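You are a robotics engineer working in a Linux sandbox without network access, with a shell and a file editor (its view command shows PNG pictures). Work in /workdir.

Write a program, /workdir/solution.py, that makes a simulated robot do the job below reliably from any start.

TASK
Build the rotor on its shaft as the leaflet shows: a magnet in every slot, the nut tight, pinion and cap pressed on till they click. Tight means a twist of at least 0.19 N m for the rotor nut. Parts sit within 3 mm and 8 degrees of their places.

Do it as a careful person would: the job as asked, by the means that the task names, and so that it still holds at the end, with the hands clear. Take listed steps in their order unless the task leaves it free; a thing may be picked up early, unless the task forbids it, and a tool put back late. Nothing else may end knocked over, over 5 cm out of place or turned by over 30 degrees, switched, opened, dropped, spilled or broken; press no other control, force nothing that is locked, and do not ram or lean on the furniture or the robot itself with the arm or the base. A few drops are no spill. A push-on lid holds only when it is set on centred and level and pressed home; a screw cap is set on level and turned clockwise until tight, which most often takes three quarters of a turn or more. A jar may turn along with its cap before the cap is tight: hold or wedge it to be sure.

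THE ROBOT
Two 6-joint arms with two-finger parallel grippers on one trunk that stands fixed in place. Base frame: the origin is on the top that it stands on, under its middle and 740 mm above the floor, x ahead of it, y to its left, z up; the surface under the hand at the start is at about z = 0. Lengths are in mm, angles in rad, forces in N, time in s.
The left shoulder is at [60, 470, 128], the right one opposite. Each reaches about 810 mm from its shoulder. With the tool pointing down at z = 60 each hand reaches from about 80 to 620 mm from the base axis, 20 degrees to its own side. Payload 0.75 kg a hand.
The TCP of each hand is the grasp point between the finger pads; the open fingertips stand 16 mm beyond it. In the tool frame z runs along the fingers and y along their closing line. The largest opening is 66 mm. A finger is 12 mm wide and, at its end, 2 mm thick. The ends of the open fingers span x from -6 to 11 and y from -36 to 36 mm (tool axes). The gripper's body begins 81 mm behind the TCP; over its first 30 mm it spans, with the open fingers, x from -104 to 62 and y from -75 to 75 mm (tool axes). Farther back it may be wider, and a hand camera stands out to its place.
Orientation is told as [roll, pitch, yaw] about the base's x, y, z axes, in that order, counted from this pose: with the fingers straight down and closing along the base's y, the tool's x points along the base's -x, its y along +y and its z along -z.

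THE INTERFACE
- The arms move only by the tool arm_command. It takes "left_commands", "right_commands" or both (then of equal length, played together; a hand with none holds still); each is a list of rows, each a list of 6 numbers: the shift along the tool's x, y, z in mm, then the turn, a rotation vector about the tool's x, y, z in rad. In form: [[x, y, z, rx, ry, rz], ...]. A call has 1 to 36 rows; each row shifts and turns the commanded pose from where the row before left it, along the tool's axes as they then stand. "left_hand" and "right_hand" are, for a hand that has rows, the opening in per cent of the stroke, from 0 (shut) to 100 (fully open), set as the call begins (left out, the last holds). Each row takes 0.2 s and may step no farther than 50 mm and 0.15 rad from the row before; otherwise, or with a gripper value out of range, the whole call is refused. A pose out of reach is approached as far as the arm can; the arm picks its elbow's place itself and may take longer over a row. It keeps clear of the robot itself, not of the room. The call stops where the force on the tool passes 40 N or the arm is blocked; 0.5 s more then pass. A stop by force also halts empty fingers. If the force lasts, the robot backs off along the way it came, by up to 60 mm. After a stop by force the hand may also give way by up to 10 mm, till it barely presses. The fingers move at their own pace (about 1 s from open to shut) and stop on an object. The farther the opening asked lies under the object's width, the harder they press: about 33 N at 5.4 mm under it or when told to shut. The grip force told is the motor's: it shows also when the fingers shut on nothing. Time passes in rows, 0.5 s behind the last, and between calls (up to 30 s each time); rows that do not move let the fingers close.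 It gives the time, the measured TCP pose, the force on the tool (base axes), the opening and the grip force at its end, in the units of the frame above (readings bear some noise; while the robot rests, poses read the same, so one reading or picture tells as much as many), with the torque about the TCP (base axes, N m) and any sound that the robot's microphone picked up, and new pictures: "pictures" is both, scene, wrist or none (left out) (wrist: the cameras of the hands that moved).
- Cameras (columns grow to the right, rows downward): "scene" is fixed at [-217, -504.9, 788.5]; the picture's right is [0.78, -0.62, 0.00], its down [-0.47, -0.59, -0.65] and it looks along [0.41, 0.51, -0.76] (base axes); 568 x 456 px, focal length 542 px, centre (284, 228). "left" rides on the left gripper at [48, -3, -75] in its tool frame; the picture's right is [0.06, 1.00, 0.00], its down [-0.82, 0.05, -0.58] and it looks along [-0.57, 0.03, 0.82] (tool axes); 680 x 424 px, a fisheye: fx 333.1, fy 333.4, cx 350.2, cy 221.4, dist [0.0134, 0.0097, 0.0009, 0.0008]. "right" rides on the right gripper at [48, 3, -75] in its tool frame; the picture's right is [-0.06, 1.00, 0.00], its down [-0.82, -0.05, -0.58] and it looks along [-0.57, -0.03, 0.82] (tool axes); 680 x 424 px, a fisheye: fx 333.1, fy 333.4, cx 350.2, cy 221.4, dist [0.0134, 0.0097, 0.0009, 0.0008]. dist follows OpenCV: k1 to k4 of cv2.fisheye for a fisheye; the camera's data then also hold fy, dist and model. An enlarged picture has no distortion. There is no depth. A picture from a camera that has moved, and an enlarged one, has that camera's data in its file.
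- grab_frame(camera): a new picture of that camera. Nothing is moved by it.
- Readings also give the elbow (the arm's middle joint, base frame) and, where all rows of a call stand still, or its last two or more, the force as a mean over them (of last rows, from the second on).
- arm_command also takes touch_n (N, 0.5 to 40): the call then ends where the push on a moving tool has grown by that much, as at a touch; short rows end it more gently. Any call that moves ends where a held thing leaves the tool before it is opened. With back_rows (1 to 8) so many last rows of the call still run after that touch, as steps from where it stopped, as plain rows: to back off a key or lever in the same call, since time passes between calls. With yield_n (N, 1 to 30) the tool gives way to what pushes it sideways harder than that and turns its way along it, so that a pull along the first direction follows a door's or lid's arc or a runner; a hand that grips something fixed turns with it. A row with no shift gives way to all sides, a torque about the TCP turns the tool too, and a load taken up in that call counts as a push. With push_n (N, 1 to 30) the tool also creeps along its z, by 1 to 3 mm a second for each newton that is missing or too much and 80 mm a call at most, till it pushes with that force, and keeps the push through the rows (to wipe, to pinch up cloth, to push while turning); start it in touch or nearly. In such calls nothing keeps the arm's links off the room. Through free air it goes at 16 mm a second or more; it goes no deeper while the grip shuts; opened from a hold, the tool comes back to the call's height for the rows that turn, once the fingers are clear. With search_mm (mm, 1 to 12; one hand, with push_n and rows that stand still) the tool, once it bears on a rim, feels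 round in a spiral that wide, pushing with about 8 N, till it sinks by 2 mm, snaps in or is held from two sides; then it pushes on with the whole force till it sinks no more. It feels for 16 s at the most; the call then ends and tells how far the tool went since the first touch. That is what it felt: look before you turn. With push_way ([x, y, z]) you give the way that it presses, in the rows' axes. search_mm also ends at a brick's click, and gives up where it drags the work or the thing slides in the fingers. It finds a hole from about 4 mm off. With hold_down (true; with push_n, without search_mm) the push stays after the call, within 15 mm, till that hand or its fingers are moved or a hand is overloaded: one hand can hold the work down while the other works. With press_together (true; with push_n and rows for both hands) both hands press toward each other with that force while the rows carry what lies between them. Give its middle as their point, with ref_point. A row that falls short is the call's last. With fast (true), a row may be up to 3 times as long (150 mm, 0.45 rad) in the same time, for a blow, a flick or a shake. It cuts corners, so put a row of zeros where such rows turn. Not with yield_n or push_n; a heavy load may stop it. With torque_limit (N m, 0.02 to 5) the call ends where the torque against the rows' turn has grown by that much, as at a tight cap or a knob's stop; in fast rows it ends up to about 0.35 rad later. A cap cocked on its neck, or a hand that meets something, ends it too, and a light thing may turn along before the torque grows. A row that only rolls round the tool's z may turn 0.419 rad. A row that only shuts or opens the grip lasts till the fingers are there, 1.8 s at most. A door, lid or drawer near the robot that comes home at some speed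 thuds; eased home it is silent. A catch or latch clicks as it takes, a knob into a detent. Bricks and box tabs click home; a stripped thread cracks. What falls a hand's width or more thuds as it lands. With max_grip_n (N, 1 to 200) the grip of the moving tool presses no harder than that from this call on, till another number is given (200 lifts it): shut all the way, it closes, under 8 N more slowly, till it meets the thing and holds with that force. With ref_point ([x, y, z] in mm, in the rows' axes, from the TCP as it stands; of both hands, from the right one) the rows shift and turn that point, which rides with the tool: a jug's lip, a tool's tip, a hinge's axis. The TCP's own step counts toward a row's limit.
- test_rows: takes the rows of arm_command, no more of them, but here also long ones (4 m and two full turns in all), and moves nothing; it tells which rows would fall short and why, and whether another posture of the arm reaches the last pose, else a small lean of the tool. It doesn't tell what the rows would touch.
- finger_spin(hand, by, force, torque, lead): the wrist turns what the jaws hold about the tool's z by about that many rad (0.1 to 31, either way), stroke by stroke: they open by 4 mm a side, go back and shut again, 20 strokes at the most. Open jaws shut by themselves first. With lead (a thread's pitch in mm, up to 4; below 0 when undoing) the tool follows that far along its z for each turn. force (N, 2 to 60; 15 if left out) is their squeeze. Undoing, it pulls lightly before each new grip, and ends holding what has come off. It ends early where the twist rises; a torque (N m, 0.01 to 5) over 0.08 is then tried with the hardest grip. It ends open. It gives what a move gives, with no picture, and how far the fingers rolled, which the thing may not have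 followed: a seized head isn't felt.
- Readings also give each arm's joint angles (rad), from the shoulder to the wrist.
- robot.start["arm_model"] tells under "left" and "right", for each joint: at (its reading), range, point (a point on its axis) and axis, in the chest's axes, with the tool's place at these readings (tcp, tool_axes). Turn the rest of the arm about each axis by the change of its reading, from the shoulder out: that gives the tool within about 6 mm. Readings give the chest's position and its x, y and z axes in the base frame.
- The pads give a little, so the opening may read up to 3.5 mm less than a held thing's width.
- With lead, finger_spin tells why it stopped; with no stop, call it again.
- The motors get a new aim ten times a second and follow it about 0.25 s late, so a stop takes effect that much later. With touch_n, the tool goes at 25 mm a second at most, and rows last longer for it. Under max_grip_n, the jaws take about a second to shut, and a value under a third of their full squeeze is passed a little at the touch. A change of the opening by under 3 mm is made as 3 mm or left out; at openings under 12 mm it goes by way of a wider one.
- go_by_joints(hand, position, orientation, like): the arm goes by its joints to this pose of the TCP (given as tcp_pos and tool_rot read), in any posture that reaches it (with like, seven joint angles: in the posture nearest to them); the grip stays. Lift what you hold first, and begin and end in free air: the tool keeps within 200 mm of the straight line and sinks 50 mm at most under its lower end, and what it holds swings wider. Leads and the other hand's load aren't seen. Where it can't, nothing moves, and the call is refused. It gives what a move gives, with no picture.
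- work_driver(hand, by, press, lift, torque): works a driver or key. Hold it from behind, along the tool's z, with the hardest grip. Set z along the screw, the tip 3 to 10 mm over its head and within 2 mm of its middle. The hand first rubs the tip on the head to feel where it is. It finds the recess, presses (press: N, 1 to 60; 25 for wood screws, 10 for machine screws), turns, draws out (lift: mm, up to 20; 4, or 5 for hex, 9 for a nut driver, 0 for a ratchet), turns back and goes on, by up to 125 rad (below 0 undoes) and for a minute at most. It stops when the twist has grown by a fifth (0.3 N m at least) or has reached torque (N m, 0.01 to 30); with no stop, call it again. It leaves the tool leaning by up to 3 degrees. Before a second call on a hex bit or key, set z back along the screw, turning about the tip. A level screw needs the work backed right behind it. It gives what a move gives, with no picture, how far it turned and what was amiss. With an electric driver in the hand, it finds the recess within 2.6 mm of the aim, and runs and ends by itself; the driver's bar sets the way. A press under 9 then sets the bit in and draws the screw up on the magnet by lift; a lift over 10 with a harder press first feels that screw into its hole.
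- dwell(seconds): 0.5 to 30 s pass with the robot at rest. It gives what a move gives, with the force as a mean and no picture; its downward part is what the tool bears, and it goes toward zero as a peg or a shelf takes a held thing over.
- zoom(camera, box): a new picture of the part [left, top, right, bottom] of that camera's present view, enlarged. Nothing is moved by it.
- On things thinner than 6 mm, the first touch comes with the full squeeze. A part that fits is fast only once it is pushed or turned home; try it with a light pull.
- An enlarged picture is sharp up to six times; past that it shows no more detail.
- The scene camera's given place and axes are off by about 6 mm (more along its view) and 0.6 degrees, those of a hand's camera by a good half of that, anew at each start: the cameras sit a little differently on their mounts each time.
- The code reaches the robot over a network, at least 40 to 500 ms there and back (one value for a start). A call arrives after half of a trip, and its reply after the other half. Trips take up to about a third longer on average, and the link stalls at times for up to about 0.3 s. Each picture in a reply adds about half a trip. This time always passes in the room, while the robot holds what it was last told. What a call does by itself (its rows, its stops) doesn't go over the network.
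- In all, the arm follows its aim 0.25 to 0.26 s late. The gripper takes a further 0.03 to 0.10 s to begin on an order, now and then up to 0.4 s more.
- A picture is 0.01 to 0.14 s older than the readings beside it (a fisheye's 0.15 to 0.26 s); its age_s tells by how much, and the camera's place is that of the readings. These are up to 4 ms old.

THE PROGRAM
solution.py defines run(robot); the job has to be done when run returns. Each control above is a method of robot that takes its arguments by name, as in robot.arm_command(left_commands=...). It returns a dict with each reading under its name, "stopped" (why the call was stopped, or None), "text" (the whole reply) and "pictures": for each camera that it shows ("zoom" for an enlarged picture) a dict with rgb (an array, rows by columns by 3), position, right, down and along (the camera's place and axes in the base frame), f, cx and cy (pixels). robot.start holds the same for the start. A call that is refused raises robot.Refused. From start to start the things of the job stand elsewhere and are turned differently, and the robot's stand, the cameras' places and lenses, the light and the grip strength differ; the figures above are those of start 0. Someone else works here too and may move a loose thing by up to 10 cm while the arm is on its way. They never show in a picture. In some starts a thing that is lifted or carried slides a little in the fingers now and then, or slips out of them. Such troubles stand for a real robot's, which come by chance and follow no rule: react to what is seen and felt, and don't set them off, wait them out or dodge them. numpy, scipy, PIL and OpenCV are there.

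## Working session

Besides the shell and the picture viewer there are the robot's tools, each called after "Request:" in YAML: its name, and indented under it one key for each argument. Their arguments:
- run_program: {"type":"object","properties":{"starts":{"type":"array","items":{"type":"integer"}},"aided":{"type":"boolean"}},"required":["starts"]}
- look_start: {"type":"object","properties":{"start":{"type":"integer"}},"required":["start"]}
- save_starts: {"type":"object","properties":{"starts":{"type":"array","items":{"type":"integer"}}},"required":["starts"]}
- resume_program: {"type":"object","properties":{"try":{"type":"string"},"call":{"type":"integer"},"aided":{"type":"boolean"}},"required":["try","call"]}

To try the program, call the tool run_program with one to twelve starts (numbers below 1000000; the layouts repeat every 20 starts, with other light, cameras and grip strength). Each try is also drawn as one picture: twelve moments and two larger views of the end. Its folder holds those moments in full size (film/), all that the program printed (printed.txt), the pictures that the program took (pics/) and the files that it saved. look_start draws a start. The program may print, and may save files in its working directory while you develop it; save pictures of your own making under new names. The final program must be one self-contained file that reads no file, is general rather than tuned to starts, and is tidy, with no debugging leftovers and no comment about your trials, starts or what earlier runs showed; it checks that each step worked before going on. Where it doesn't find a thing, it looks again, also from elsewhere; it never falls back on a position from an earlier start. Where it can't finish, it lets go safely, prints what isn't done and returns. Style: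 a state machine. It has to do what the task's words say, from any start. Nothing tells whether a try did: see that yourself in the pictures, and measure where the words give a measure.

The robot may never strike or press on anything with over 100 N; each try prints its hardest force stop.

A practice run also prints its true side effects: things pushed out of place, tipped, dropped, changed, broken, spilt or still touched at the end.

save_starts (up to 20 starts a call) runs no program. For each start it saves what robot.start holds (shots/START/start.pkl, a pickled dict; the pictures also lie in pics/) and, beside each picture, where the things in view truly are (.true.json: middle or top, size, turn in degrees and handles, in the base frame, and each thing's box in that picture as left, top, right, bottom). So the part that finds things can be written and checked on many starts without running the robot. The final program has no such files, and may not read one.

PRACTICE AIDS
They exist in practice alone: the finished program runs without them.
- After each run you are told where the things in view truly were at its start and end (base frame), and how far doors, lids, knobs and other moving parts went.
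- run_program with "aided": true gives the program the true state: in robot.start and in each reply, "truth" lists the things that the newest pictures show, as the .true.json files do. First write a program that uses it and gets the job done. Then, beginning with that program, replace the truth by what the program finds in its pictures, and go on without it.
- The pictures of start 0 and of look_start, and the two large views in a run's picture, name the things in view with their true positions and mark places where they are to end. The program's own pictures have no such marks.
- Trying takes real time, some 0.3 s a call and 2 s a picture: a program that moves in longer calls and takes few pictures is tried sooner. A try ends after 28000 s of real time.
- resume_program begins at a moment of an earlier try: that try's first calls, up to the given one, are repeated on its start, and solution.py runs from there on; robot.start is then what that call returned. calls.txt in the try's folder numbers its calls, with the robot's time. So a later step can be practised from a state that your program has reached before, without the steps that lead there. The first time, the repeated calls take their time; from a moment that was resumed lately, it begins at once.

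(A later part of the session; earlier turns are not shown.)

View /tmp/a.png

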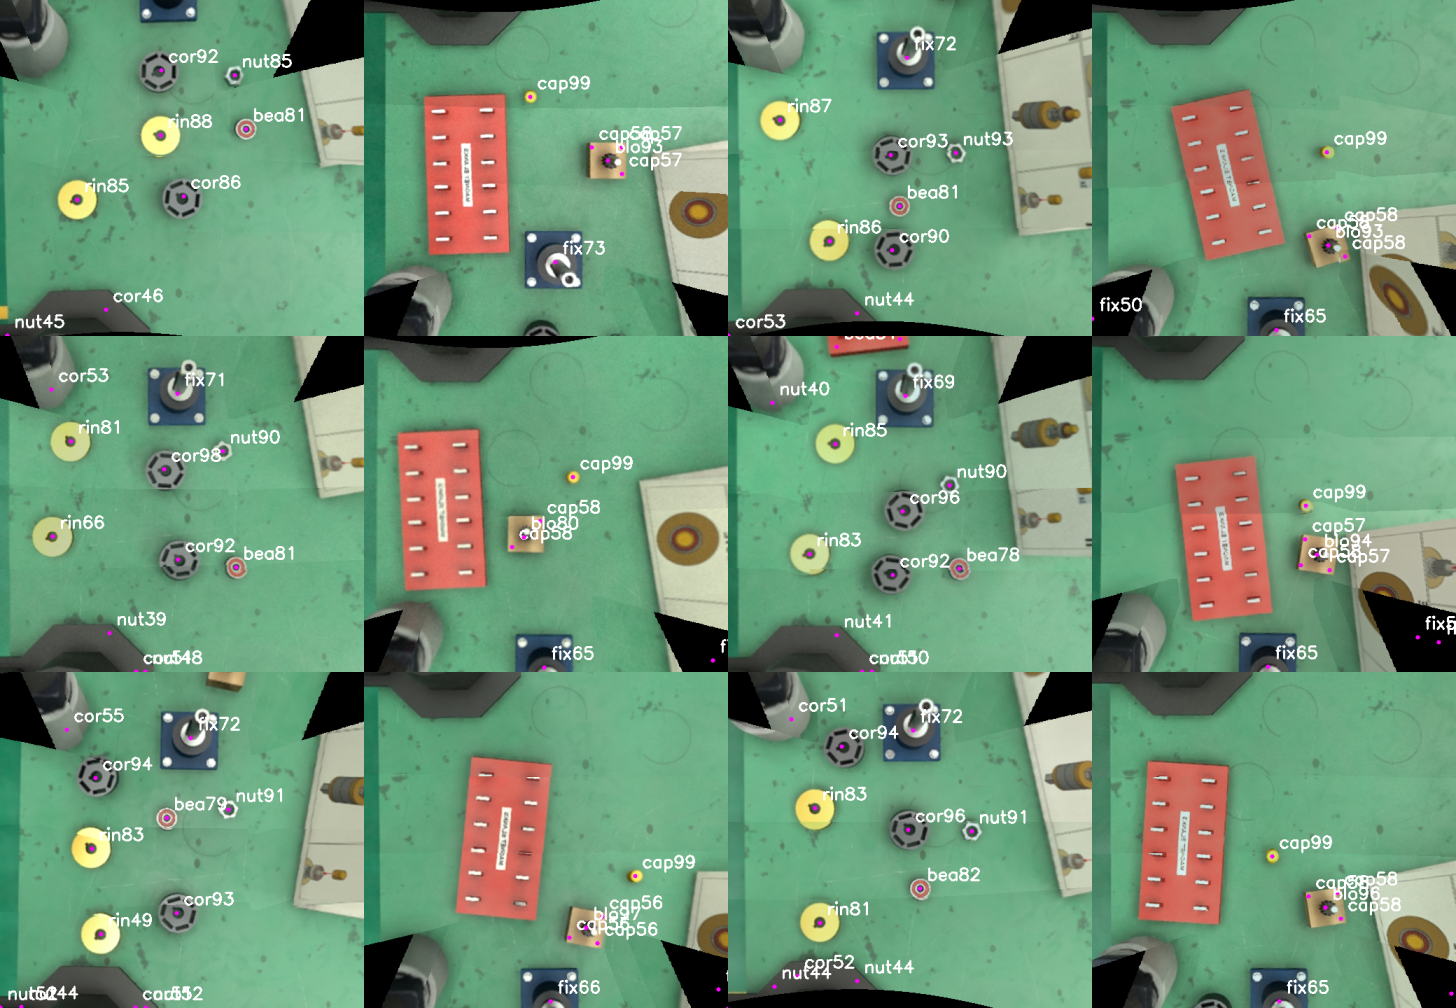

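```bash
cd /workdir && ls && wc -l src/*.py && cat src/a_geom.py src/b_arm.py
```

```text
__pycache__
dev.py
kin0.py
lag.py
lib0.py
mont.py
off0.py
pics
plotq.py
runs
shots
solution.py
src
start0
vis.py
   73 src/a_geom.py
  151 src/b_arm.py
  121 src/c_shapes.py
  161 src/d_vision.py
   61 src/e_eye.py
   80 src/f_bench.py
  647 total
import cv2
import numpy as np
from scipy.spatial.transform import Rotation


class Trouble(Exception):
    """A step did not work out."""


# ---------------------------------------------------------------- frames

def rot(vector):
    return cv2.Rodrigues(np.asarray(vector, float))[0]


def rotvec(matrix):
    return Rotation.from_matrix(matrix).as_rotvec()


def frame(position=(0, 0, 0), rotation=None):
    pose = np.eye(4)
    pose[:3, 3] = position
    if rotation is not None:
        pose[:3, :3] = rotation
    return pose


def upright(x, y, z, yaw=0.0):
    return frame((x, y, z), rot([0, 0, yaw]))


def pitched(pose, angle):
    return pose @ frame(rotation=rot([0, angle, 0]))


def raised(pose, height):
    return frame((0, 0, height)) @ pose


def inv(pose):
    return frame(-pose[:3, :3].T @ pose[:3, 3], pose[:3, :3].T)


def apply(pose, points):
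    return np.asarray(points, float) @ pose[:3, :3].T + pose[:3, 3]


def nudge(twist):
    """The pose that shifts by twist[:3] and turns by twist[3:]."""
    return frame(twist[:3], rot(twist[3:]))


def between(a, b):
    """Pose b in the axes of pose a, as shift and rotation vector."""
    step = inv(a) @ b
    return np.r_[step[:3, 3], rotvec(step[:3, :3])]


def wrap(angle, period=2 * np.pi):
    return (angle + period / 2) % period - period / 2


def yaw_of(pose):
    """The heading of the y axis, counted from the base's y."""
    return np.arctan2(-pose[0, 1], pose[1, 1])


def tilt_of(pose):
    return np.arccos(np.clip(pose[2, 2], -1, 1))


def norm(vector):
    return float(np.linalg.norm(vector))


# ---------------------------------------------------------------- arms

JOINTS = [0, 1, 3, 4, 5, 6]
SHOULDER = 1
DOWN = np.diag([-1.0, 1.0, -1.0])
# A hand's pose is that of its fingertips' middle, with z up the fingers and the camera toward -x.
TIPS = frame((0, 0, 16), DOWN)


class Chain:
    """An arm's kinematics by its joint readings."""

    def __init__(self, start, side):
        model = start["arm_model"][side]
        chest = frame(start["chest position"], np.transpose(start["chest axes"]))
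        self.rest = np.array(model["at"])[JOINTS]
        self.limits = np.array(model["range"])[JOINTS]
        self.points = apply(chest, model["point"])[JOINTS]
        axes = np.array(model["axis"])[JOINTS] @ chest[:3, :3].T
        self.axes = axes / np.linalg.norm(axes, axis=1, keepdims=True)
        self.hand = chest @ frame(model["tcp"], rot(rotvec(np.transpose(model["tool_axes"])))) @ TIPS

    def motion(self, joints):
        """The hand's pose and its Jacobian in base axes."""
        turn, shift, axes, points = np.eye(3), np.zeros(3), [], []
        for axis, point, angle in zip(self.axes, self.points, joints - self.rest):
            axes.append(turn @ axis)
            points.append(turn @ point + shift)
            turn = turn @ rot(axis * angle)
            shift = points[-1] - turn @ point
        pose = frame(shift, turn) @ self.hand
        return pose, np.hstack([np.cross(axes, pose[:3, 3] - points), axes]).T

    def pose(self, joints):
        return self.motion(joints)[0]

    def solve(self, goal, joints):
        """The joint angles for a pose, found from a posture near it."""
        joints = np.array(joints, float)
        for _ in range(40):
            pose, jacobian = self.motion(joints)
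            error = np.r_[goal[:3, 3] - pose[:3, 3], rotvec(goal[:3, :3] @ pose[:3, :3].T)]
            step = np.linalg.lstsq(jacobian, error, rcond=1e-9)[0]
            size = np.abs(step).max()
            joints += step * 0.4 / max(size, 0.4)
            if size < 1e-4:
                return joints
        raise Trouble("a pose is out of reach")

    def posture(self, goal):
        """The elbow-up joint angles for a hand that points roughly down."""
        reach = goal[:2, 3] - self.points[0, :2]
        now = self.hand[:2, 3] - self.points[0, :2]
        swing = wrap(np.arctan2(reach[1], reach[0]) - np.arctan2(now[1], now[0]))
        roll = wrap(yaw_of(goal) - yaw_of(self.hand) - swing)
        seed = self.rest + [swing * self.axes[0, 2], 0, 0, 0, 0, roll * self.axes[5, 2]]
        joints = self.solve(goal, seed)
        joints[5] = wrap(joints[5])
        return joints

    def room(self, joints):
        """How far the joints are from their nearest end."""
        return min((joints - self.limits[:, 0]).min(), (self.limits[:, 1] - joints).min())


class Drive:
    """Moves an arm to joint readings, making up for the sag and the friction of its joints."""

    def __init__(self, robot, side):
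        self.robot, self.side = robot, side
        self.chain = Chain(robot.start, side)
        self.more_sag, self.more_play = np.zeros(6), np.zeros(6)
        self.order, self.anchored = None, False
        self.read(robot.start)

    def read(self, reply):
        side = self.side
        turn = Rotation.from_euler("xyz", reply[side + "_tool_rot"]).as_matrix() @ DOWN
        seed = np.array(reply[side + "_joint angles"])[JOINTS]
        self.joints = self.chain.solve(frame(reply[side + "_tcp_pos"], turn) @ TIPS, seed)
        self.width = reply[side + "_width"]
        self.reply = reply
        return reply

    def aim(self, joints, way=0):
        """The command under which the joints come to these readings when they move that way (0: hold)."""
        lever = norm(self.chain.pose(joints)[:2, 3] - self.chain.points[0, :2])
        sag = np.array([0, 0.05 * lever - 2, 7, 0, 0, 0]) / 1000 + self.more_sag
        play = np.array([2.6, 0.022 * lever + 7, 7, 2.8, 4.5, 2.8]) / 1000 + self.more_play
        return joints - sag + way * play

    def anchor(self):
        """Make the commanded pose known again. The hand has to be in free air."""
        pose = self.chain.pose(self.aim(self.joints)) @ inv(TIPS)
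        position = np.round(pose[:3, 3], 1)
        angles = np.round(Rotation.from_matrix(pose[:3, :3] @ DOWN).as_euler("xyz"), 3)
        self.read(self.robot.go_by_joints(hand=self.side, position=position.tolist(), orientation=angles.tolist(),
                                          like=np.insert(self.joints, 2, 0).tolist()))
        self.order = frame(position, Rotation.from_euler("xyz", angles).as_matrix() @ DOWN)
        self.anchored = True

    def lose_order(self):
        self.order, self.anchored = self.chain.pose(self.aim(self.joints)) @ inv(TIPS), False

    def send(self, orders, opening=None, **options):
        """Command a list of joint angles, one for each row. Tells whether they all ran."""
        rows = []
        for joints in orders:
            pose = self.chain.pose(joints) @ inv(TIPS)
            step = between(self.order, pose)
            for left in range(int(max(norm(step[:3]) / 48, norm(step[3:]) / 0.145)) + 1, 0, -1):
                row = between(self.order, pose) / left
                rows.append([*np.round(row[:3], 1).tolist(), *np.round(row[3:], 4).tolist()])
                self.order = self.order @ nudge(rows[-1])
        if opening is not None:
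            options[self.side + "_hand"] = float(np.clip(opening / 0.66, 0, 100))
        for part in np.array_split(np.array(rows), -(-len(rows) // 36)):
            reply = self.read(self.robot.arm_command(**{self.side + "_commands": part.tolist()}, **options))
            if reply["stopped"] or "as far as the arm can" in reply["text"]:
                self.lose_order()
                return False
        return True

    def follow(self, path, free=True, **options):
        """Run through joint readings and rest at the last, with no load on the joints' friction."""
        start, orders, way = self.joints, [], np.zeros(6)
        for before, joints in zip([start, *path], path):
            was = way
            way = np.where(np.abs(joints - before) > 1e-4, np.sign(joints - before), way)
            if way[SHOULDER] != was[SHOULDER] or not orders:
                orders.append(self.aim(before, way))
            orders.append(self.aim(joints, way))
        done = self.send(orders + orders[-1:] + [self.aim(path[-1])] * 2, **options)
        if done and free and self.anchored:
            miss = np.clip(self.joints - path[-1], -0.01, 0.01) * [0, 1, 1, 0, 0.5, 0]
            self.more_sag += 0.2 * miss * (way != 0)
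            self.more_play = np.clip(self.more_play - 0.12 * way * miss, -0.004, 0.008)
        return done

    def line(self, start, goal, step):
        """Joint readings that lead the hand straight from one posture to another, easing in and out."""
        a, b = self.chain.pose(start)[:3, 3], self.chain.pose(goal)[:3, 3]
        count = int(max(norm(b - a) / step, np.abs(goal - start).max() / 0.1) * 1.3) + 1
        path = []
        for t in np.arange(1, count + 1) / count:
            t -= 0.4 * np.sin(2 * np.pi * t) / (2 * np.pi)
            joints = start + t * (goal - start)
            path.append(self.chain.solve(frame(a + t * (b - a), self.chain.pose(joints)[:3, :3]), joints))
        return path
```

```bash
cd /workdir && cat src/c_shapes.py src/d_vision.py
```

```text
# ---------------------------------------------------------------- the parts' edges
# An edge point is a row: its place, its direction, the side that is known to be the brighter one, and
# the side from which alone it shows (+1 left, -1 right, 0 either). Outlines have their inside on the left.

def arc(radius, z, bright=0, centre=(0, 0), count=None):
    count = count or int(np.clip(radius * 4, 20, 72))
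    angle = 2 * np.pi * (np.arange(count) + 0.5) / count
    c, s, one = np.cos(angle), np.sin(angle), np.ones(count)
    return np.c_[centre[0] + radius * c, centre[1] + radius * s, z * one, -s, c, 0 * one, bright * one, 0 * one]


def stroke(a, b, bright=0, count=8):
    a, b = np.array(a, float), np.array(b, float)
    t = 0.1 + 0.8 * (np.arange(count) + 0.5) / count
    return np.c_[a + t[:, None] * (b - a), np.tile(np.r_[(b - a) / norm(b - a), bright, 0], (count, 1))]


def outline(corners, z, bright=0, counts=(8,), closed=True):
    ends = list(zip(corners, [*corners[1:], corners[0]]))[:None if closed else -1]
    return np.vstack([stroke((*a, z), (*b, z), bright, counts[i % len(counts)]) for i, (a, b) in enumerate(ends)])


def oblong(half_x, half_y, z, bright=0, counts=(8,)):
    corners = [(half_x, -half_y), (half_x, half_y), (-half_x, half_y), (-half_x, -half_y)]
    return outline(corners, z, bright, counts)


def moved(pose, edges):
    return np.c_[apply(pose, edges[:, :3]), edges[:, 3:6] @ pose[:3, :3].T, edges[:, 6:]]


def seen_from(side, edges):
    return np.c_[edges[:, :7], np.full(len(edges), side)]


def around(edges, count, first=0.0):
    return np.vstack([moved(upright(0, 0, 0, first + 2 * np.pi * i / count), edges) for i in range(count)])


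def keyed_bore(z):
    bore = arc(8.3, z, -1)
    keyway = outline([(7.93, -2.45), (11.05, -2.45), (11.05, 2.45), (7.93, 2.45)], z, -1, (6,), closed=False)
    return np.vstack([bore[bore[:, 0] < 7.7], keyway])


class Shape:
    """A part as the camera sees it. Its origin is the middle of its underside.

    face: the edges of one level face, by which it is found; others: further edges;
    posts: upright cylinders (radius, foot, top) that hide edges; period: the turn that maps it on itself.
    """

    def __init__(self, radius, height, period, face, others=(), posts=()):
        self.radius, self.height, self.period, self.posts = radius, height, period, posts
        self.face = np.vstack(face)
        self.edges = np.vstack([self.face, *others])
        self.level = float(np.median(self.face[:, 2]))

    def shown(self, edges, eye):
        """Those of the edges that show from a place."""
        points = edges[:, :3]
        ray = eye - points
        hidden = (edges[:, 3] * ray[:, 1] - edges[:, 4] * ray[:, 0]) * edges[:, 7] < 0
        for radius, foot, top in self.posts:
            enter = np.maximum((foot - points[:, 2]) / ray[:, 2], 0)
            leave = (top - 0.05 - points[:, 2]) / ray[:, 2]
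            nearest = -(points[:, :2] * ray[:, :2]).sum(1) / (ray[:, :2] ** 2).sum(1)
            t = np.clip(nearest, enter, np.maximum(enter, leave))
            hidden |= (leave > enter) & (np.hypot(*(points[:, :2] + t[:, None] * ray[:, :2]).T) < radius)
        return edges[~hidden]

    def within(self, posts):
        """The same shape among more things that hide it."""
        return Shape(self.radius, self.height, self.period, [self.face], [self.edges[len(self.face):]],
                     [*self.posts, *posts])


COLLAR, SHAFT_TOP = 43.0, 113.0
SLOT_RADIUS, SLOT_ANGLES = 21.0, np.radians(30 + 60 * np.arange(6))
GEAR_HEIGHT, JOURNAL_TOP, BLOCK_HEIGHT = 14.0, 32.0, 20.0
TRAY_FLOOR = 6.0

HEXAGON = [(13.86 * np.cos(a), 13.86 * np.sin(a)) for a in np.radians(60 * np.arange(6))]
PLATE = [seen_from(1, oblong(42, 42, 4.4, counts=(20,))), seen_from(-1, oblong(42, 42, 0, counts=(20,))),
         around(arc(6.3, 7, 1, (32, 32)), 4)]
SHAFT_END = [arc(7, SHAFT_TOP, count=40), arc(4.2, SHAFT_TOP, -1, count=32)]
SLOTS = around(moved(frame((SLOT_RADIUS, 0, 0)), oblong(2.95, 9.45, 20, -1, (8, 3))), 6, SLOT_ANGLES[0])
TEETH = around(outline([(8.2, -1.35), (10.5, -0.7), (10.5, 0.7), (8.2, 1.35)], GEAR_HEIGHT, 0, (2,), False), 12)

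FIXTURE = Shape(59, SHAFT_TOP, np.pi / 2, PLATE, [arc(26, 38.1), arc(16, COLLAR, 1), *SHAFT_END],
                [(25.9, 0, 38.1), (15.9, 38, COLLAR), (9, COLLAR, 100), (8.1, 100, SHAFT_TOP - 1)])
RING = Shape(28, 8, 2 * np.pi, [arc(28, 8), keyed_bore(8)])
CORE = Shape(28, 20, 2 * np.pi, [arc(28, 20), keyed_bore(20), SLOTS])
NUT = Shape(14, 9, np.pi / 3, [outline(HEXAGON, 8), arc(8.23, 8, -1)], [arc(9.25, 9), arc(11, 9)])
BEARING = Shape(15, 9, 0, [arc(15, 8.3), arc(12.3, 8.3), arc(7.85, 8.3), arc(5.12, 8.3, -1)])
CAP = Shape(8.5, 15, 0, [arc(8.5, 13.5), arc(7, 15)])
MAGNET = Shape(10, 20, np.pi, [oblong(2.5, 9, 19.3, counts=(16, 6))])
BLOCK = Shape(35, BLOCK_HEIGHT, np.pi / 2, [oblong(25, 25, BLOCK_HEIGHT, counts=(20,))],
              posts=[(11, BLOCK_HEIGHT, BLOCK_HEIGHT + GEAR_HEIGHT), (5, 0, BLOCK_HEIGHT + JOURNAL_TOP)])
PINION = Shape(10.5, JOURNAL_TOP, np.pi / 6, [TEETH], [arc(3.8, JOURNAL_TOP, count=32)],
               [(5, GEAR_HEIGHT, JOURNAL_TOP - 1)])


def fingers(opening):
    """The outline of the fingertips, in the hand's axes."""
    y = opening / 2
    corners = [(-11.2, y + 7.85, 14), (-8.4, y + 1.55, 0), (-8.4, y, 0), (1.7, y, 0), (6.0, y + 1.1, 14)]
    one = np.vstack([stroke(a, b, -1, count) for a, b, count in zip(corners, corners[1:], (10, 4, 12, 10))])
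    shape = Shape(10, 0, 0, [one, one * [1, -1, 1, 1, -1, 1, -1, 1]])
    shape.level = 0.0
    return shape


def finger_bodies(opening):
    """For each finger the corners of a convex body that holds it, with a margin."""
    y = opening / 2
    one = np.array([(x, y + dy, z) for xs, ys, z in (((-9.4, 2.7), (-0.7, 2.5), -0.7), ((-24, 26), (4, 34), 66))
                    for x in xs for dy in ys])
    return one, one * [1, -1, 1]


# ---------------------------------------------------------------- measuring in pictures

class Picture:
    """A picture and its lens. Points and poses are given in the camera's axes."""

    def __init__(self, data):
        self.rgb = data["rgb"]
        axes = np.column_stack([data["right"], data["down"], data["along"]])
        self.pose = frame(data["position"], rot(rotvec(axes)))
        self.focal = np.array([data["f"], data.get("fy") or data["f"]])
        self.centre = np.array([data["cx"], data["cy"]]) - 0.5
        self.dist = data["dist"] if data.get("model") == "fisheye" else None
        self.smooth = cv2.GaussianBlur(self.rgb.astype(np.float32), (0, 0), 0.9)
        self.clear = np.ones(self.rgb.shape[:2], np.uint8)

    def project(self, points):
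        points = np.asarray(points, float)
        if self.dist is None:
            return self.centre + self.focal * points[..., :2] / np.maximum(points[..., 2:], 1)
        off = np.linalg.norm(points[..., :2], axis=-1, keepdims=True) + 1e-9
        angle = np.arctan2(off, points[..., 2:])
        bent = angle * np.polyval([*self.dist[::-1], 1], angle ** 2)
        return self.centre + self.focal * bent * points[..., :2] / off

    def cover(self, points):
        """Mark what the convex body with these corners hides."""
        hull = cv2.convexHull(np.clip(self.project(points), -3e4, 3e4).astype(np.int32))
        cv2.fillConvexPoly(self.clear, hull, 0)

    def sample(self, image, pixels, border=cv2.BORDER_REPLICATE):
        pixels = pixels.astype(np.float32)
        return cv2.remap(image, pixels[..., 0], pixels[..., 1], cv2.INTER_LINEAR, borderMode=border)

    def sees(self, pixels):
        return self.sample(self.clear, pixels, cv2.BORDER_CONSTANT) > 0

    def flatten(self, plane, xs, ys):
        """The picture laid on a plane (rows along its y), and where it is in view."""
        x, y = np.meshgrid(xs, ys)
        pixels = self.project(apply(plane, np.dstack([x, y, 0 * x])))
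        shrink = (xs[1] - xs[0]) * self.focal[0] / norm(apply(plane, [xs.mean(), ys.mean(), 0]))
        image = self.smooth if self.dist is None else self.rgb.astype(np.float32)
        if shrink > 2:
            image = cv2.GaussianBlur(image, (0, 0), 0.4 * shrink)
        return self.sample(image, pixels), self.sees(pixels)


BINS = 24


def edge_maps(image, seen):
    """For each direction across an edge, how well each pixel shows an edge that brightens that way."""
    image = np.sqrt(image + 10) * 16
    gx, gy = (cv2.Sobel(image, cv2.CV_32F, dx, 1 - dx, scale=0.25) for dx in (1, 0))
    strongest = (gx ** 2 + gy ** 2).argmax(2)[..., None]
    gx, gy = (np.take_along_axis(g, strongest, 2)[..., 0] for g in (gx, gy))
    size = np.hypot(gx, gy) + 1e-6
    weight = size ** 2 / (size ** 2 + 100) * cv2.erode(seen.astype(np.uint8), np.ones((3, 3)))
    maps = []
    for angle in 2 * np.pi * np.arange(BINS) / BINS:
        along = np.maximum((gx * np.cos(angle) + gy * np.sin(angle)) / size, 0).astype(np.float32)
        maps.append(cv2.GaussianBlur(weight * along ** 8, (0, 0), 0.9))
    return maps + [maps[i] + maps[(i + BINS // 2) % BINS] for i in range(BINS)]


def match(picture, shape, guess, reach, turn, scales=(1.0,)):
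    """The pose within reach and turn of a guess at which the shape's face lies best on the picture's edges."""
    step = float(np.clip(shape.radius / 50, 0.25, 0.8))
    slack = int(reach / step) + 1
    half = slack + int(np.abs(shape.face[:, :2]).max() * 1.42 * max(scales) / step) + 2
    grid = step * np.arange(-half, half + 1)
    plane = guess @ frame((0, 0, shape.level))
    maps = edge_maps(*picture.flatten(plane, grid, grid))
    eye = inv(guess)[:3, 3]
    turn = min(turn, shape.period / 2)
    best = (-1.0,)
    for yaw in np.linspace(-turn, turn, 2 * int(turn * shape.radius / (2.5 * step) + 0.5) + 1):
        edges = shape.shown(moved(upright(0, 0, 0, yaw), shape.face), eye)
        sink = (eye[2] - shape.level) / (eye[2] - edges[:, 2:3])
        places = eye[:2] + (edges[:, :2] - eye[:2]) * sink
        across = np.arctan2(edges[:, 4], edges[:, 3]) + np.where(edges[:, 6] < 0, -np.pi / 2, np.pi / 2)
        layers = np.round(across / (2 * np.pi) * BINS).astype(int) % BINS + BINS * (edges[:, 6] == 0)
        for scale in scales:
            corners = np.round(places * scale / step).astype(int) + half - slack
            score = np.zeros((2 * slack + 1,) * 2, np.float32)
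            for layer, (x, y) in zip(layers.tolist(), np.clip(corners, 0, 2 * (half - slack)).tolist()):
                score += maps[layer][y:y + 2 * slack + 1, x:x + 2 * slack + 1]
            _, peak, _, place = cv2.minMaxLoc(score)
            best = max(best, (peak / len(edges), yaw, scale, place))
    _, yaw, scale, place = best
    found = plane @ upright(*(step * (np.array(place) - slack)), 0, yaw)
    found[:3, 3] /= scale
    return found @ frame((0, 0, -shape.level)), yaw


def edge_offsets(picture, pixels, normals, bright, reach):
    """How far along its normal each pixel is from the likeliest edge within its reach, and which have one."""
    steps = np.arange(-np.ceil(reach.max()) - 2, np.ceil(reach.max()) + 2.1, 0.5)
    line = pixels[:, None] + steps[None, :, None] * normals[:, None]
    aside = normals[:, None, ::-1] * [1, -1]
    profile = np.sqrt(sum(picture.sample(picture.smooth, line + k * aside) for k in (-1.5, 0, 1.5)) / 3 + 10)
    slope = 16 * (profile[:, 3:] ** 2 - profile[:, :-3] ** 2) / (2 * profile.mean(1, keepdims=True))
    size, places = np.linalg.norm(slope, axis=2), (steps[3:] + steps[:-3]) / 2
    low, mid, high = size[:, :-2], size[:, 1:-1], size[:, 2:]
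    away = places[1:-1] / reach[:, None]
    peaks = (mid >= low) & (mid > high) & (mid > 4) & (np.abs(away) < 1)
    peaks &= slope[:, 1:-1].sum(2) * bright[:, None] >= 0
    score = peaks * np.sqrt(mid) * np.exp(-away ** 2)
    pick = np.arange(len(pixels)), score.argmax(1)
    fine = 0.25 * (low - high)[pick] / np.minimum((low - 2 * mid + high)[pick], -1e-6)
    return places[1:-1][pick[1]] + fine, peaks[pick]


class Fit:
    """A shape fitted to a pinhole picture's edges, from a start pose and a prior with a covariance.

    pose: the result; twist and spread: its offset from the prior and its covariance;
    seen: the share of the edges in view; quality: the share of those that lie on an edge of the picture.
    """

    def __init__(self, picture, shape, prior, covariance, start):
        self.twist, self.spread = between(prior, start), covariance
        self.seen = self.quality = 0.0
        stiffness = np.linalg.inv(covariance)
        for turn, slack in enumerate((1.2, 0.8, 0.6, 0.45, 0.3, 0.25, 0.25)):
            self.pose = prior @ nudge(self.twist)
            edges = shape.shown(shape.face if turn < 2 else shape.edges, inv(self.pose)[:3, 3])
            offsets, found, rows, scale = self.compare(picture, edges, slack, turn >= 2)
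            if found.sum() < 8:
                return
            noise = 0.1 + 0.3 * slack
            misses, step = offsets[found] / scale, np.zeros(6)
            rows = rows[found] / scale
            for width in (1.0, 0.5, 0.3):
                weights = 1 / (1 + ((misses - rows @ step) / (width * slack)) ** 2) / noise ** 2
                self.spread = np.linalg.inv((rows.T * weights) @ rows + stiffness)
                step = self.spread @ (rows.T @ (weights * misses) - stiffness @ self.twist)
            self.twist = between(prior, self.pose @ nudge(step))
        self.pose = prior @ nudge(self.twist)
        self.seen = len(found) / len(edges)
        self.quality = np.sum(np.abs(misses - rows @ step) < max(0.14, 0.6 / scale)) / len(found)

    def compare(self, picture, edges, slack, widen):
        """For the edge points in view: offsets in pixels, which were found, their Jacobian, pixels per mm."""
        points = apply(self.pose, edges[:, :3])
        pixels = picture.project(points)
        along = picture.project(apply(self.pose, edges[:, :3] + 0.1 * edges[:, 3:6])) - pixels
        normals = along[:, ::-1] * [1, -1] / (np.linalg.norm(along, axis=1, keepdims=True) + 1e-9)
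        pull = np.c_[normals, -(normals * points[:, :2]).sum(1) / points[:, 2]] * picture.focal[0] / points[:, 2:]
        pull = pull @ self.pose[:3, :3]
        rows = np.c_[pull, np.cross(edges[:, :3], pull)]
        scale = picture.focal[0] / np.median(points[:, 2])
        doubt = 3 * np.sqrt(((rows @ self.spread) * rows).sum(1)) * widen
        reach = np.maximum(slack * scale, 1.5) + np.minimum(doubt, 2 * scale)
        ends = pixels[:, None] + (reach + 2)[:, None, None] * normals[:, None] * np.array([[-1], [1]])
        use = picture.sees(ends).all(1)
        if not use.any():
            return np.zeros(0), np.zeros(0, bool), rows[use], scale
        return *edge_offsets(picture, pixels[use], normals[use], edges[use, 6], reach[use]), rows[use], scale
```

```bash
cd /workdir && cat src/e_eye.py src/f_bench.py; cat vis.py dev.py
```

```text
# ---------------------------------------------------------------- an arm that corrects itself by its camera

BENCH, FIXED, HELD = "bench", "fixture", "hand"
JOINT_DRIFT = 0.004


class Eye(Drive):
    """Keeps a Kalman filter on the joints' offsets (6), the camera's mount (6) and the fixture's place (3)."""

    def __init__(self, robot, side):
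        super().__init__(robot, side)
        self.lens = inv(self.chain.pose(self.joints)) @ Picture(robot.start["pictures"][side]).pose
        self.offsets, self.mount, self.fixture = np.zeros(6), self.lens.copy(), np.eye(4)
        self.doubt = np.diag(np.square([0.01] + [0.03] * 5 + [3] * 3 + [0.006] * 3 + [30, 30, 0.2]))
        self.looked_from = self.joints

    def hand(self, joints=None):
        """Where the hand truly is, as far as that is known."""
        return self.chain.pose((self.joints if joints is None else joints) + self.offsets)

    def camera(self, picture=None):
        return self.hand(picture and picture.joints) @ self.mount

    def develop(self, data):
        picture = Picture(data)
        picture.joints = self.chain.solve(picture.pose @ inv(self.lens), self.joints)
        travel = norm(picture.joints - self.looked_from)
        self.doubt[:6, :6] += np.eye(6) * (JOINT_DRIFT ** 2 * travel + 0.0003 ** 2)
        self.looked_from = picture.joints
        return picture

    def sight(self, picture, base, place, change=np.zeros(15)):
        """The pose in the camera's axes of a thing with this place on the bench, the fixture or the hand."""
        hand = self.chain.pose(picture.joints + self.offsets + change[:6])
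        bases = {BENCH: np.eye(4), FIXED: self.fixture @ upright(*change[12:14], 0, change[14]), HELD: hand}
        return inv(hand @ self.mount @ nudge(change[6:12])) @ bases[base] @ place

    def measure(self, picture, shape, base, place, own, reach=0, turn=0, scales=(1.0,), least=0.6):
        """Fit a shape near a place that is in doubt by own, and learn from it. Gives its place, or None."""
        start = self.sight(picture, base, place)
        if reach:
            start, yaw = match(picture, shape, start, reach, turn, scales)
            if turn > 0.3:
                place = place @ upright(0, 0, 0, yaw)
        prior = self.sight(picture, base, place)
        slopes = np.transpose([between(prior, self.sight(picture, base, place, 1e-4 * e)) for e in np.eye(15)]) / 1e-4
        covariance = slopes @ self.doubt @ slopes.T + np.diag(np.square(own))
        fit = Fit(picture, shape, prior, covariance, start)
        surprise = fit.twist @ np.linalg.solve(covariance, fit.twist)
        self.last_fit = fit, surprise
        if fit.quality < least or fit.seen < 0.15 or surprise > 60:
            return None
        gain = self.doubt @ slopes.T @ np.linalg.inv(covariance)
        change = gain @ fit.twist
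        self.doubt -= gain @ (covariance - fit.spread) @ gain.T
        self.offsets += change[:6]
        self.mount = self.mount @ nudge(change[6:12])
        self.fixture = self.fixture @ upright(*change[12:14], 0, change[14])
        return inv(self.sight(picture, base, np.eye(4))) @ fit.pose


# ---------------------------------------------------------------- finding things on the bench

XS, YS = np.arange(-60.0, 460), np.arange(-430.0, 430)
MAP_LEVEL = 12.0
BENCH_COLOUR = np.array([100.0, 165.0, 125.0])

# What each kind shows from above: a colour, and the radii between which it lies.
LOOKS = {
    "fixture": [("blue", 30, 40)],
    "ring": [("warm", 12, 24), ("cool", 0, 5), ("cool", 33, 40), ("green", 33, 40)],
    "core": [("grey", 11, 25), ("dim", 0, 25), ("green", 35, 41)],
    "nut": [("grey", 9, 12), ("dull", 0, 5), ("green", 18, 24)],
    "bearing": [("reddish", 8.5, 11.5), ("green", 20, 26)],
    "cap": [("warm", 0, 6), ("green", 15, 20)],
    "block": [("warm", 17, 23), ("dim", 0, 8), ("cool", 36, 41), ("green", 38, 44)],
}


class BenchMap:
    """The bench from above, pieced together from a hand's pictures; a millimetre to a pixel."""

    def __init__(self, arm, pictures):
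        x, y = np.meshgrid(XS, YS)
        image, best = np.zeros((*x.shape, 3), np.float32), np.zeros(x.shape)
        for picture in pictures:
            camera = arm.camera(picture)
            flat, seen = picture.flatten(inv(camera) @ frame((0, 0, MAP_LEVEL)), XS, YS)
            steep = seen * np.cos(np.arctan2(np.hypot(x - camera[0, 3], y - camera[1, 3]), camera[2, 3]))
            bench = (steep > 0.75) & (flat[..., 1] > 1.15 * flat[..., 0]) & (flat[..., 1] > flat[..., 2])
            if bench.any():
                take = steep > np.maximum(best, 0.55)
                image[take], best[take] = flat[take] * BENCH_COLOUR / np.median(flat[bench], axis=0), steep[take]
        self.image, self.seen = image, best > 0
        r, g, b = image.transpose(2, 0, 1) + 1
        green = (g > 1.3 * r) & (g > 1.1 * b)
        red = r > 1.6 * g
        warm = (r > 0.85 * g) & (b < 0.8 * r) & ~red
        blue = (b > 1.1 * g) & (b > 1.5 * r)
        self.colours = {"green": green, "red": red, "reddish": (r > 1.2 * g) & (b > 0.65 * g), "warm": warm,
                        "cool": ~warm, "blue": blue, "grey": ~(green | red | warm | blue),
                        "dim": r < 170, "dull": r < 110, "pale": ~green & (b > 90) & (g > 110)}

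    def share(self, colour, inner, outer):
        """For each place, the share of a ring about it that has this colour; what is not seen counts half."""
        radius = np.hypot(*np.mgrid[-int(outer):int(outer) + 1, -int(outer):int(outer) + 1])
        ring = ((radius >= inner) & (radius <= outer)).astype(np.float32)
        values = np.where(self.seen, self.colours[colour], 0.5).astype(np.float32)
        return cv2.filter2D(values, -1, ring / ring.sum())

    def find(self, kind, least=0.35):
        """The places that look like this kind of thing, with their scores, the likeliest first."""
        score = np.prod([self.share(*zone) for zone in LOOKS[kind]], axis=0)
        score = cv2.GaussianBlur(score, (0, 0), 1.5)
        found = []
        while len(found) < 4:
            _, peak, _, (i, j) = cv2.minMaxLoc(score)
            if peak < least:
                break
            found.append((np.array([XS[i], YS[j]]), peak))
            cv2.circle(score, (i, j), 30, 0, -1)
        return found

    def largest(self, colour, gaps):
        """The places of the largest patch of a colour, with gaps up to this size closed."""
        mask = cv2.morphologyEx((self.colours[colour] & self.seen).astype(np.uint8), cv2.MORPH_OPEN, np.ones((5, 5)))
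        mask = cv2.morphologyEx(mask, cv2.MORPH_CLOSE, np.ones((gaps, gaps)))
        count, labels, stats, _ = cv2.connectedComponentsWithStats(mask)
        j, i = np.nonzero(labels == 1 + stats[1:, cv2.CC_STAT_AREA].argmax()) if count > 1 else ([], [])
        return np.c_[XS[i], YS[j]]

    def tray(self):
        """The pose of the red tray, x along its rows, or None."""
        places = self.largest("red", 15)
        if len(places) < 8000:
            return None
        (x, y), size, angle = cv2.minAreaRect(places.astype(np.float32))
        self.tray_size = size
        return upright(x, y, 0, np.radians(angle + 90 * (size[1] > size[0])))
# offline access to the program's parts
import glob,pickle,sys,time
exec(''.join(open(f).read() for f in sorted(glob.glob('/workdir/src/[a-y]_*.py'))))
from off0 import save
np.set_printoptions(suppress=True, precision=2, linewidth=200)
def load(p): return pickle.load(open(glob.glob('/workdir/runs/'+p+'*/log.pkl')[0],'rb'))
def overlay(pic,items,text='',size=None):
    im=pic.rgb.copy(); im[pic.clear==0]=(im[pic.clear==0]*0.7+[40,0,0]).astype(np.uint8)
    for shape,pose in items:
        e=shape.shown(shape.edges,inv(pose)[:3,3])
        for u in pic.project(apply(pose,e[:,:3])):
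            if np.abs(u).max()<3000: cv2.circle(im,tuple(np.round(u*16).astype(int).tolist()),26,(255,0,255),-1,cv2.LINE_AA,4)
    for j,t in enumerate(text.split('\n')):
        cv2.putText(im,t,(5,28+28*j),0,0.85,(0,0,0),5); cv2.putText(im,t,(5,28+28*j),0,0.85,(255,255,255),2)
    return im if size is None else cv2.resize(im,(size,size*im.shape[0]//im.shape[1]),interpolation=cv2.INTER_AREA)
# dev-only logging proxy
import pickle,sys,numpy as np
np.set_printoptions(suppress=True, precision=3, linewidth=200)
class Proxy:
    def __init__(s,robot):
        s._r=robot; s.start=robot.start; s.Refused=robot.Refused; s.L=[('start',{},robot.start)]
    def __getattr__(s,name):
        if name.startswith('_'): raise AttributeError(name)
        f=getattr(s._r,name)
        def g(**k):
            r=f(**k); s.L.append((name,k,r)); return r
        return g
    def save(s): pickle.dump(s.L,open('log.pkl','wb'))
```

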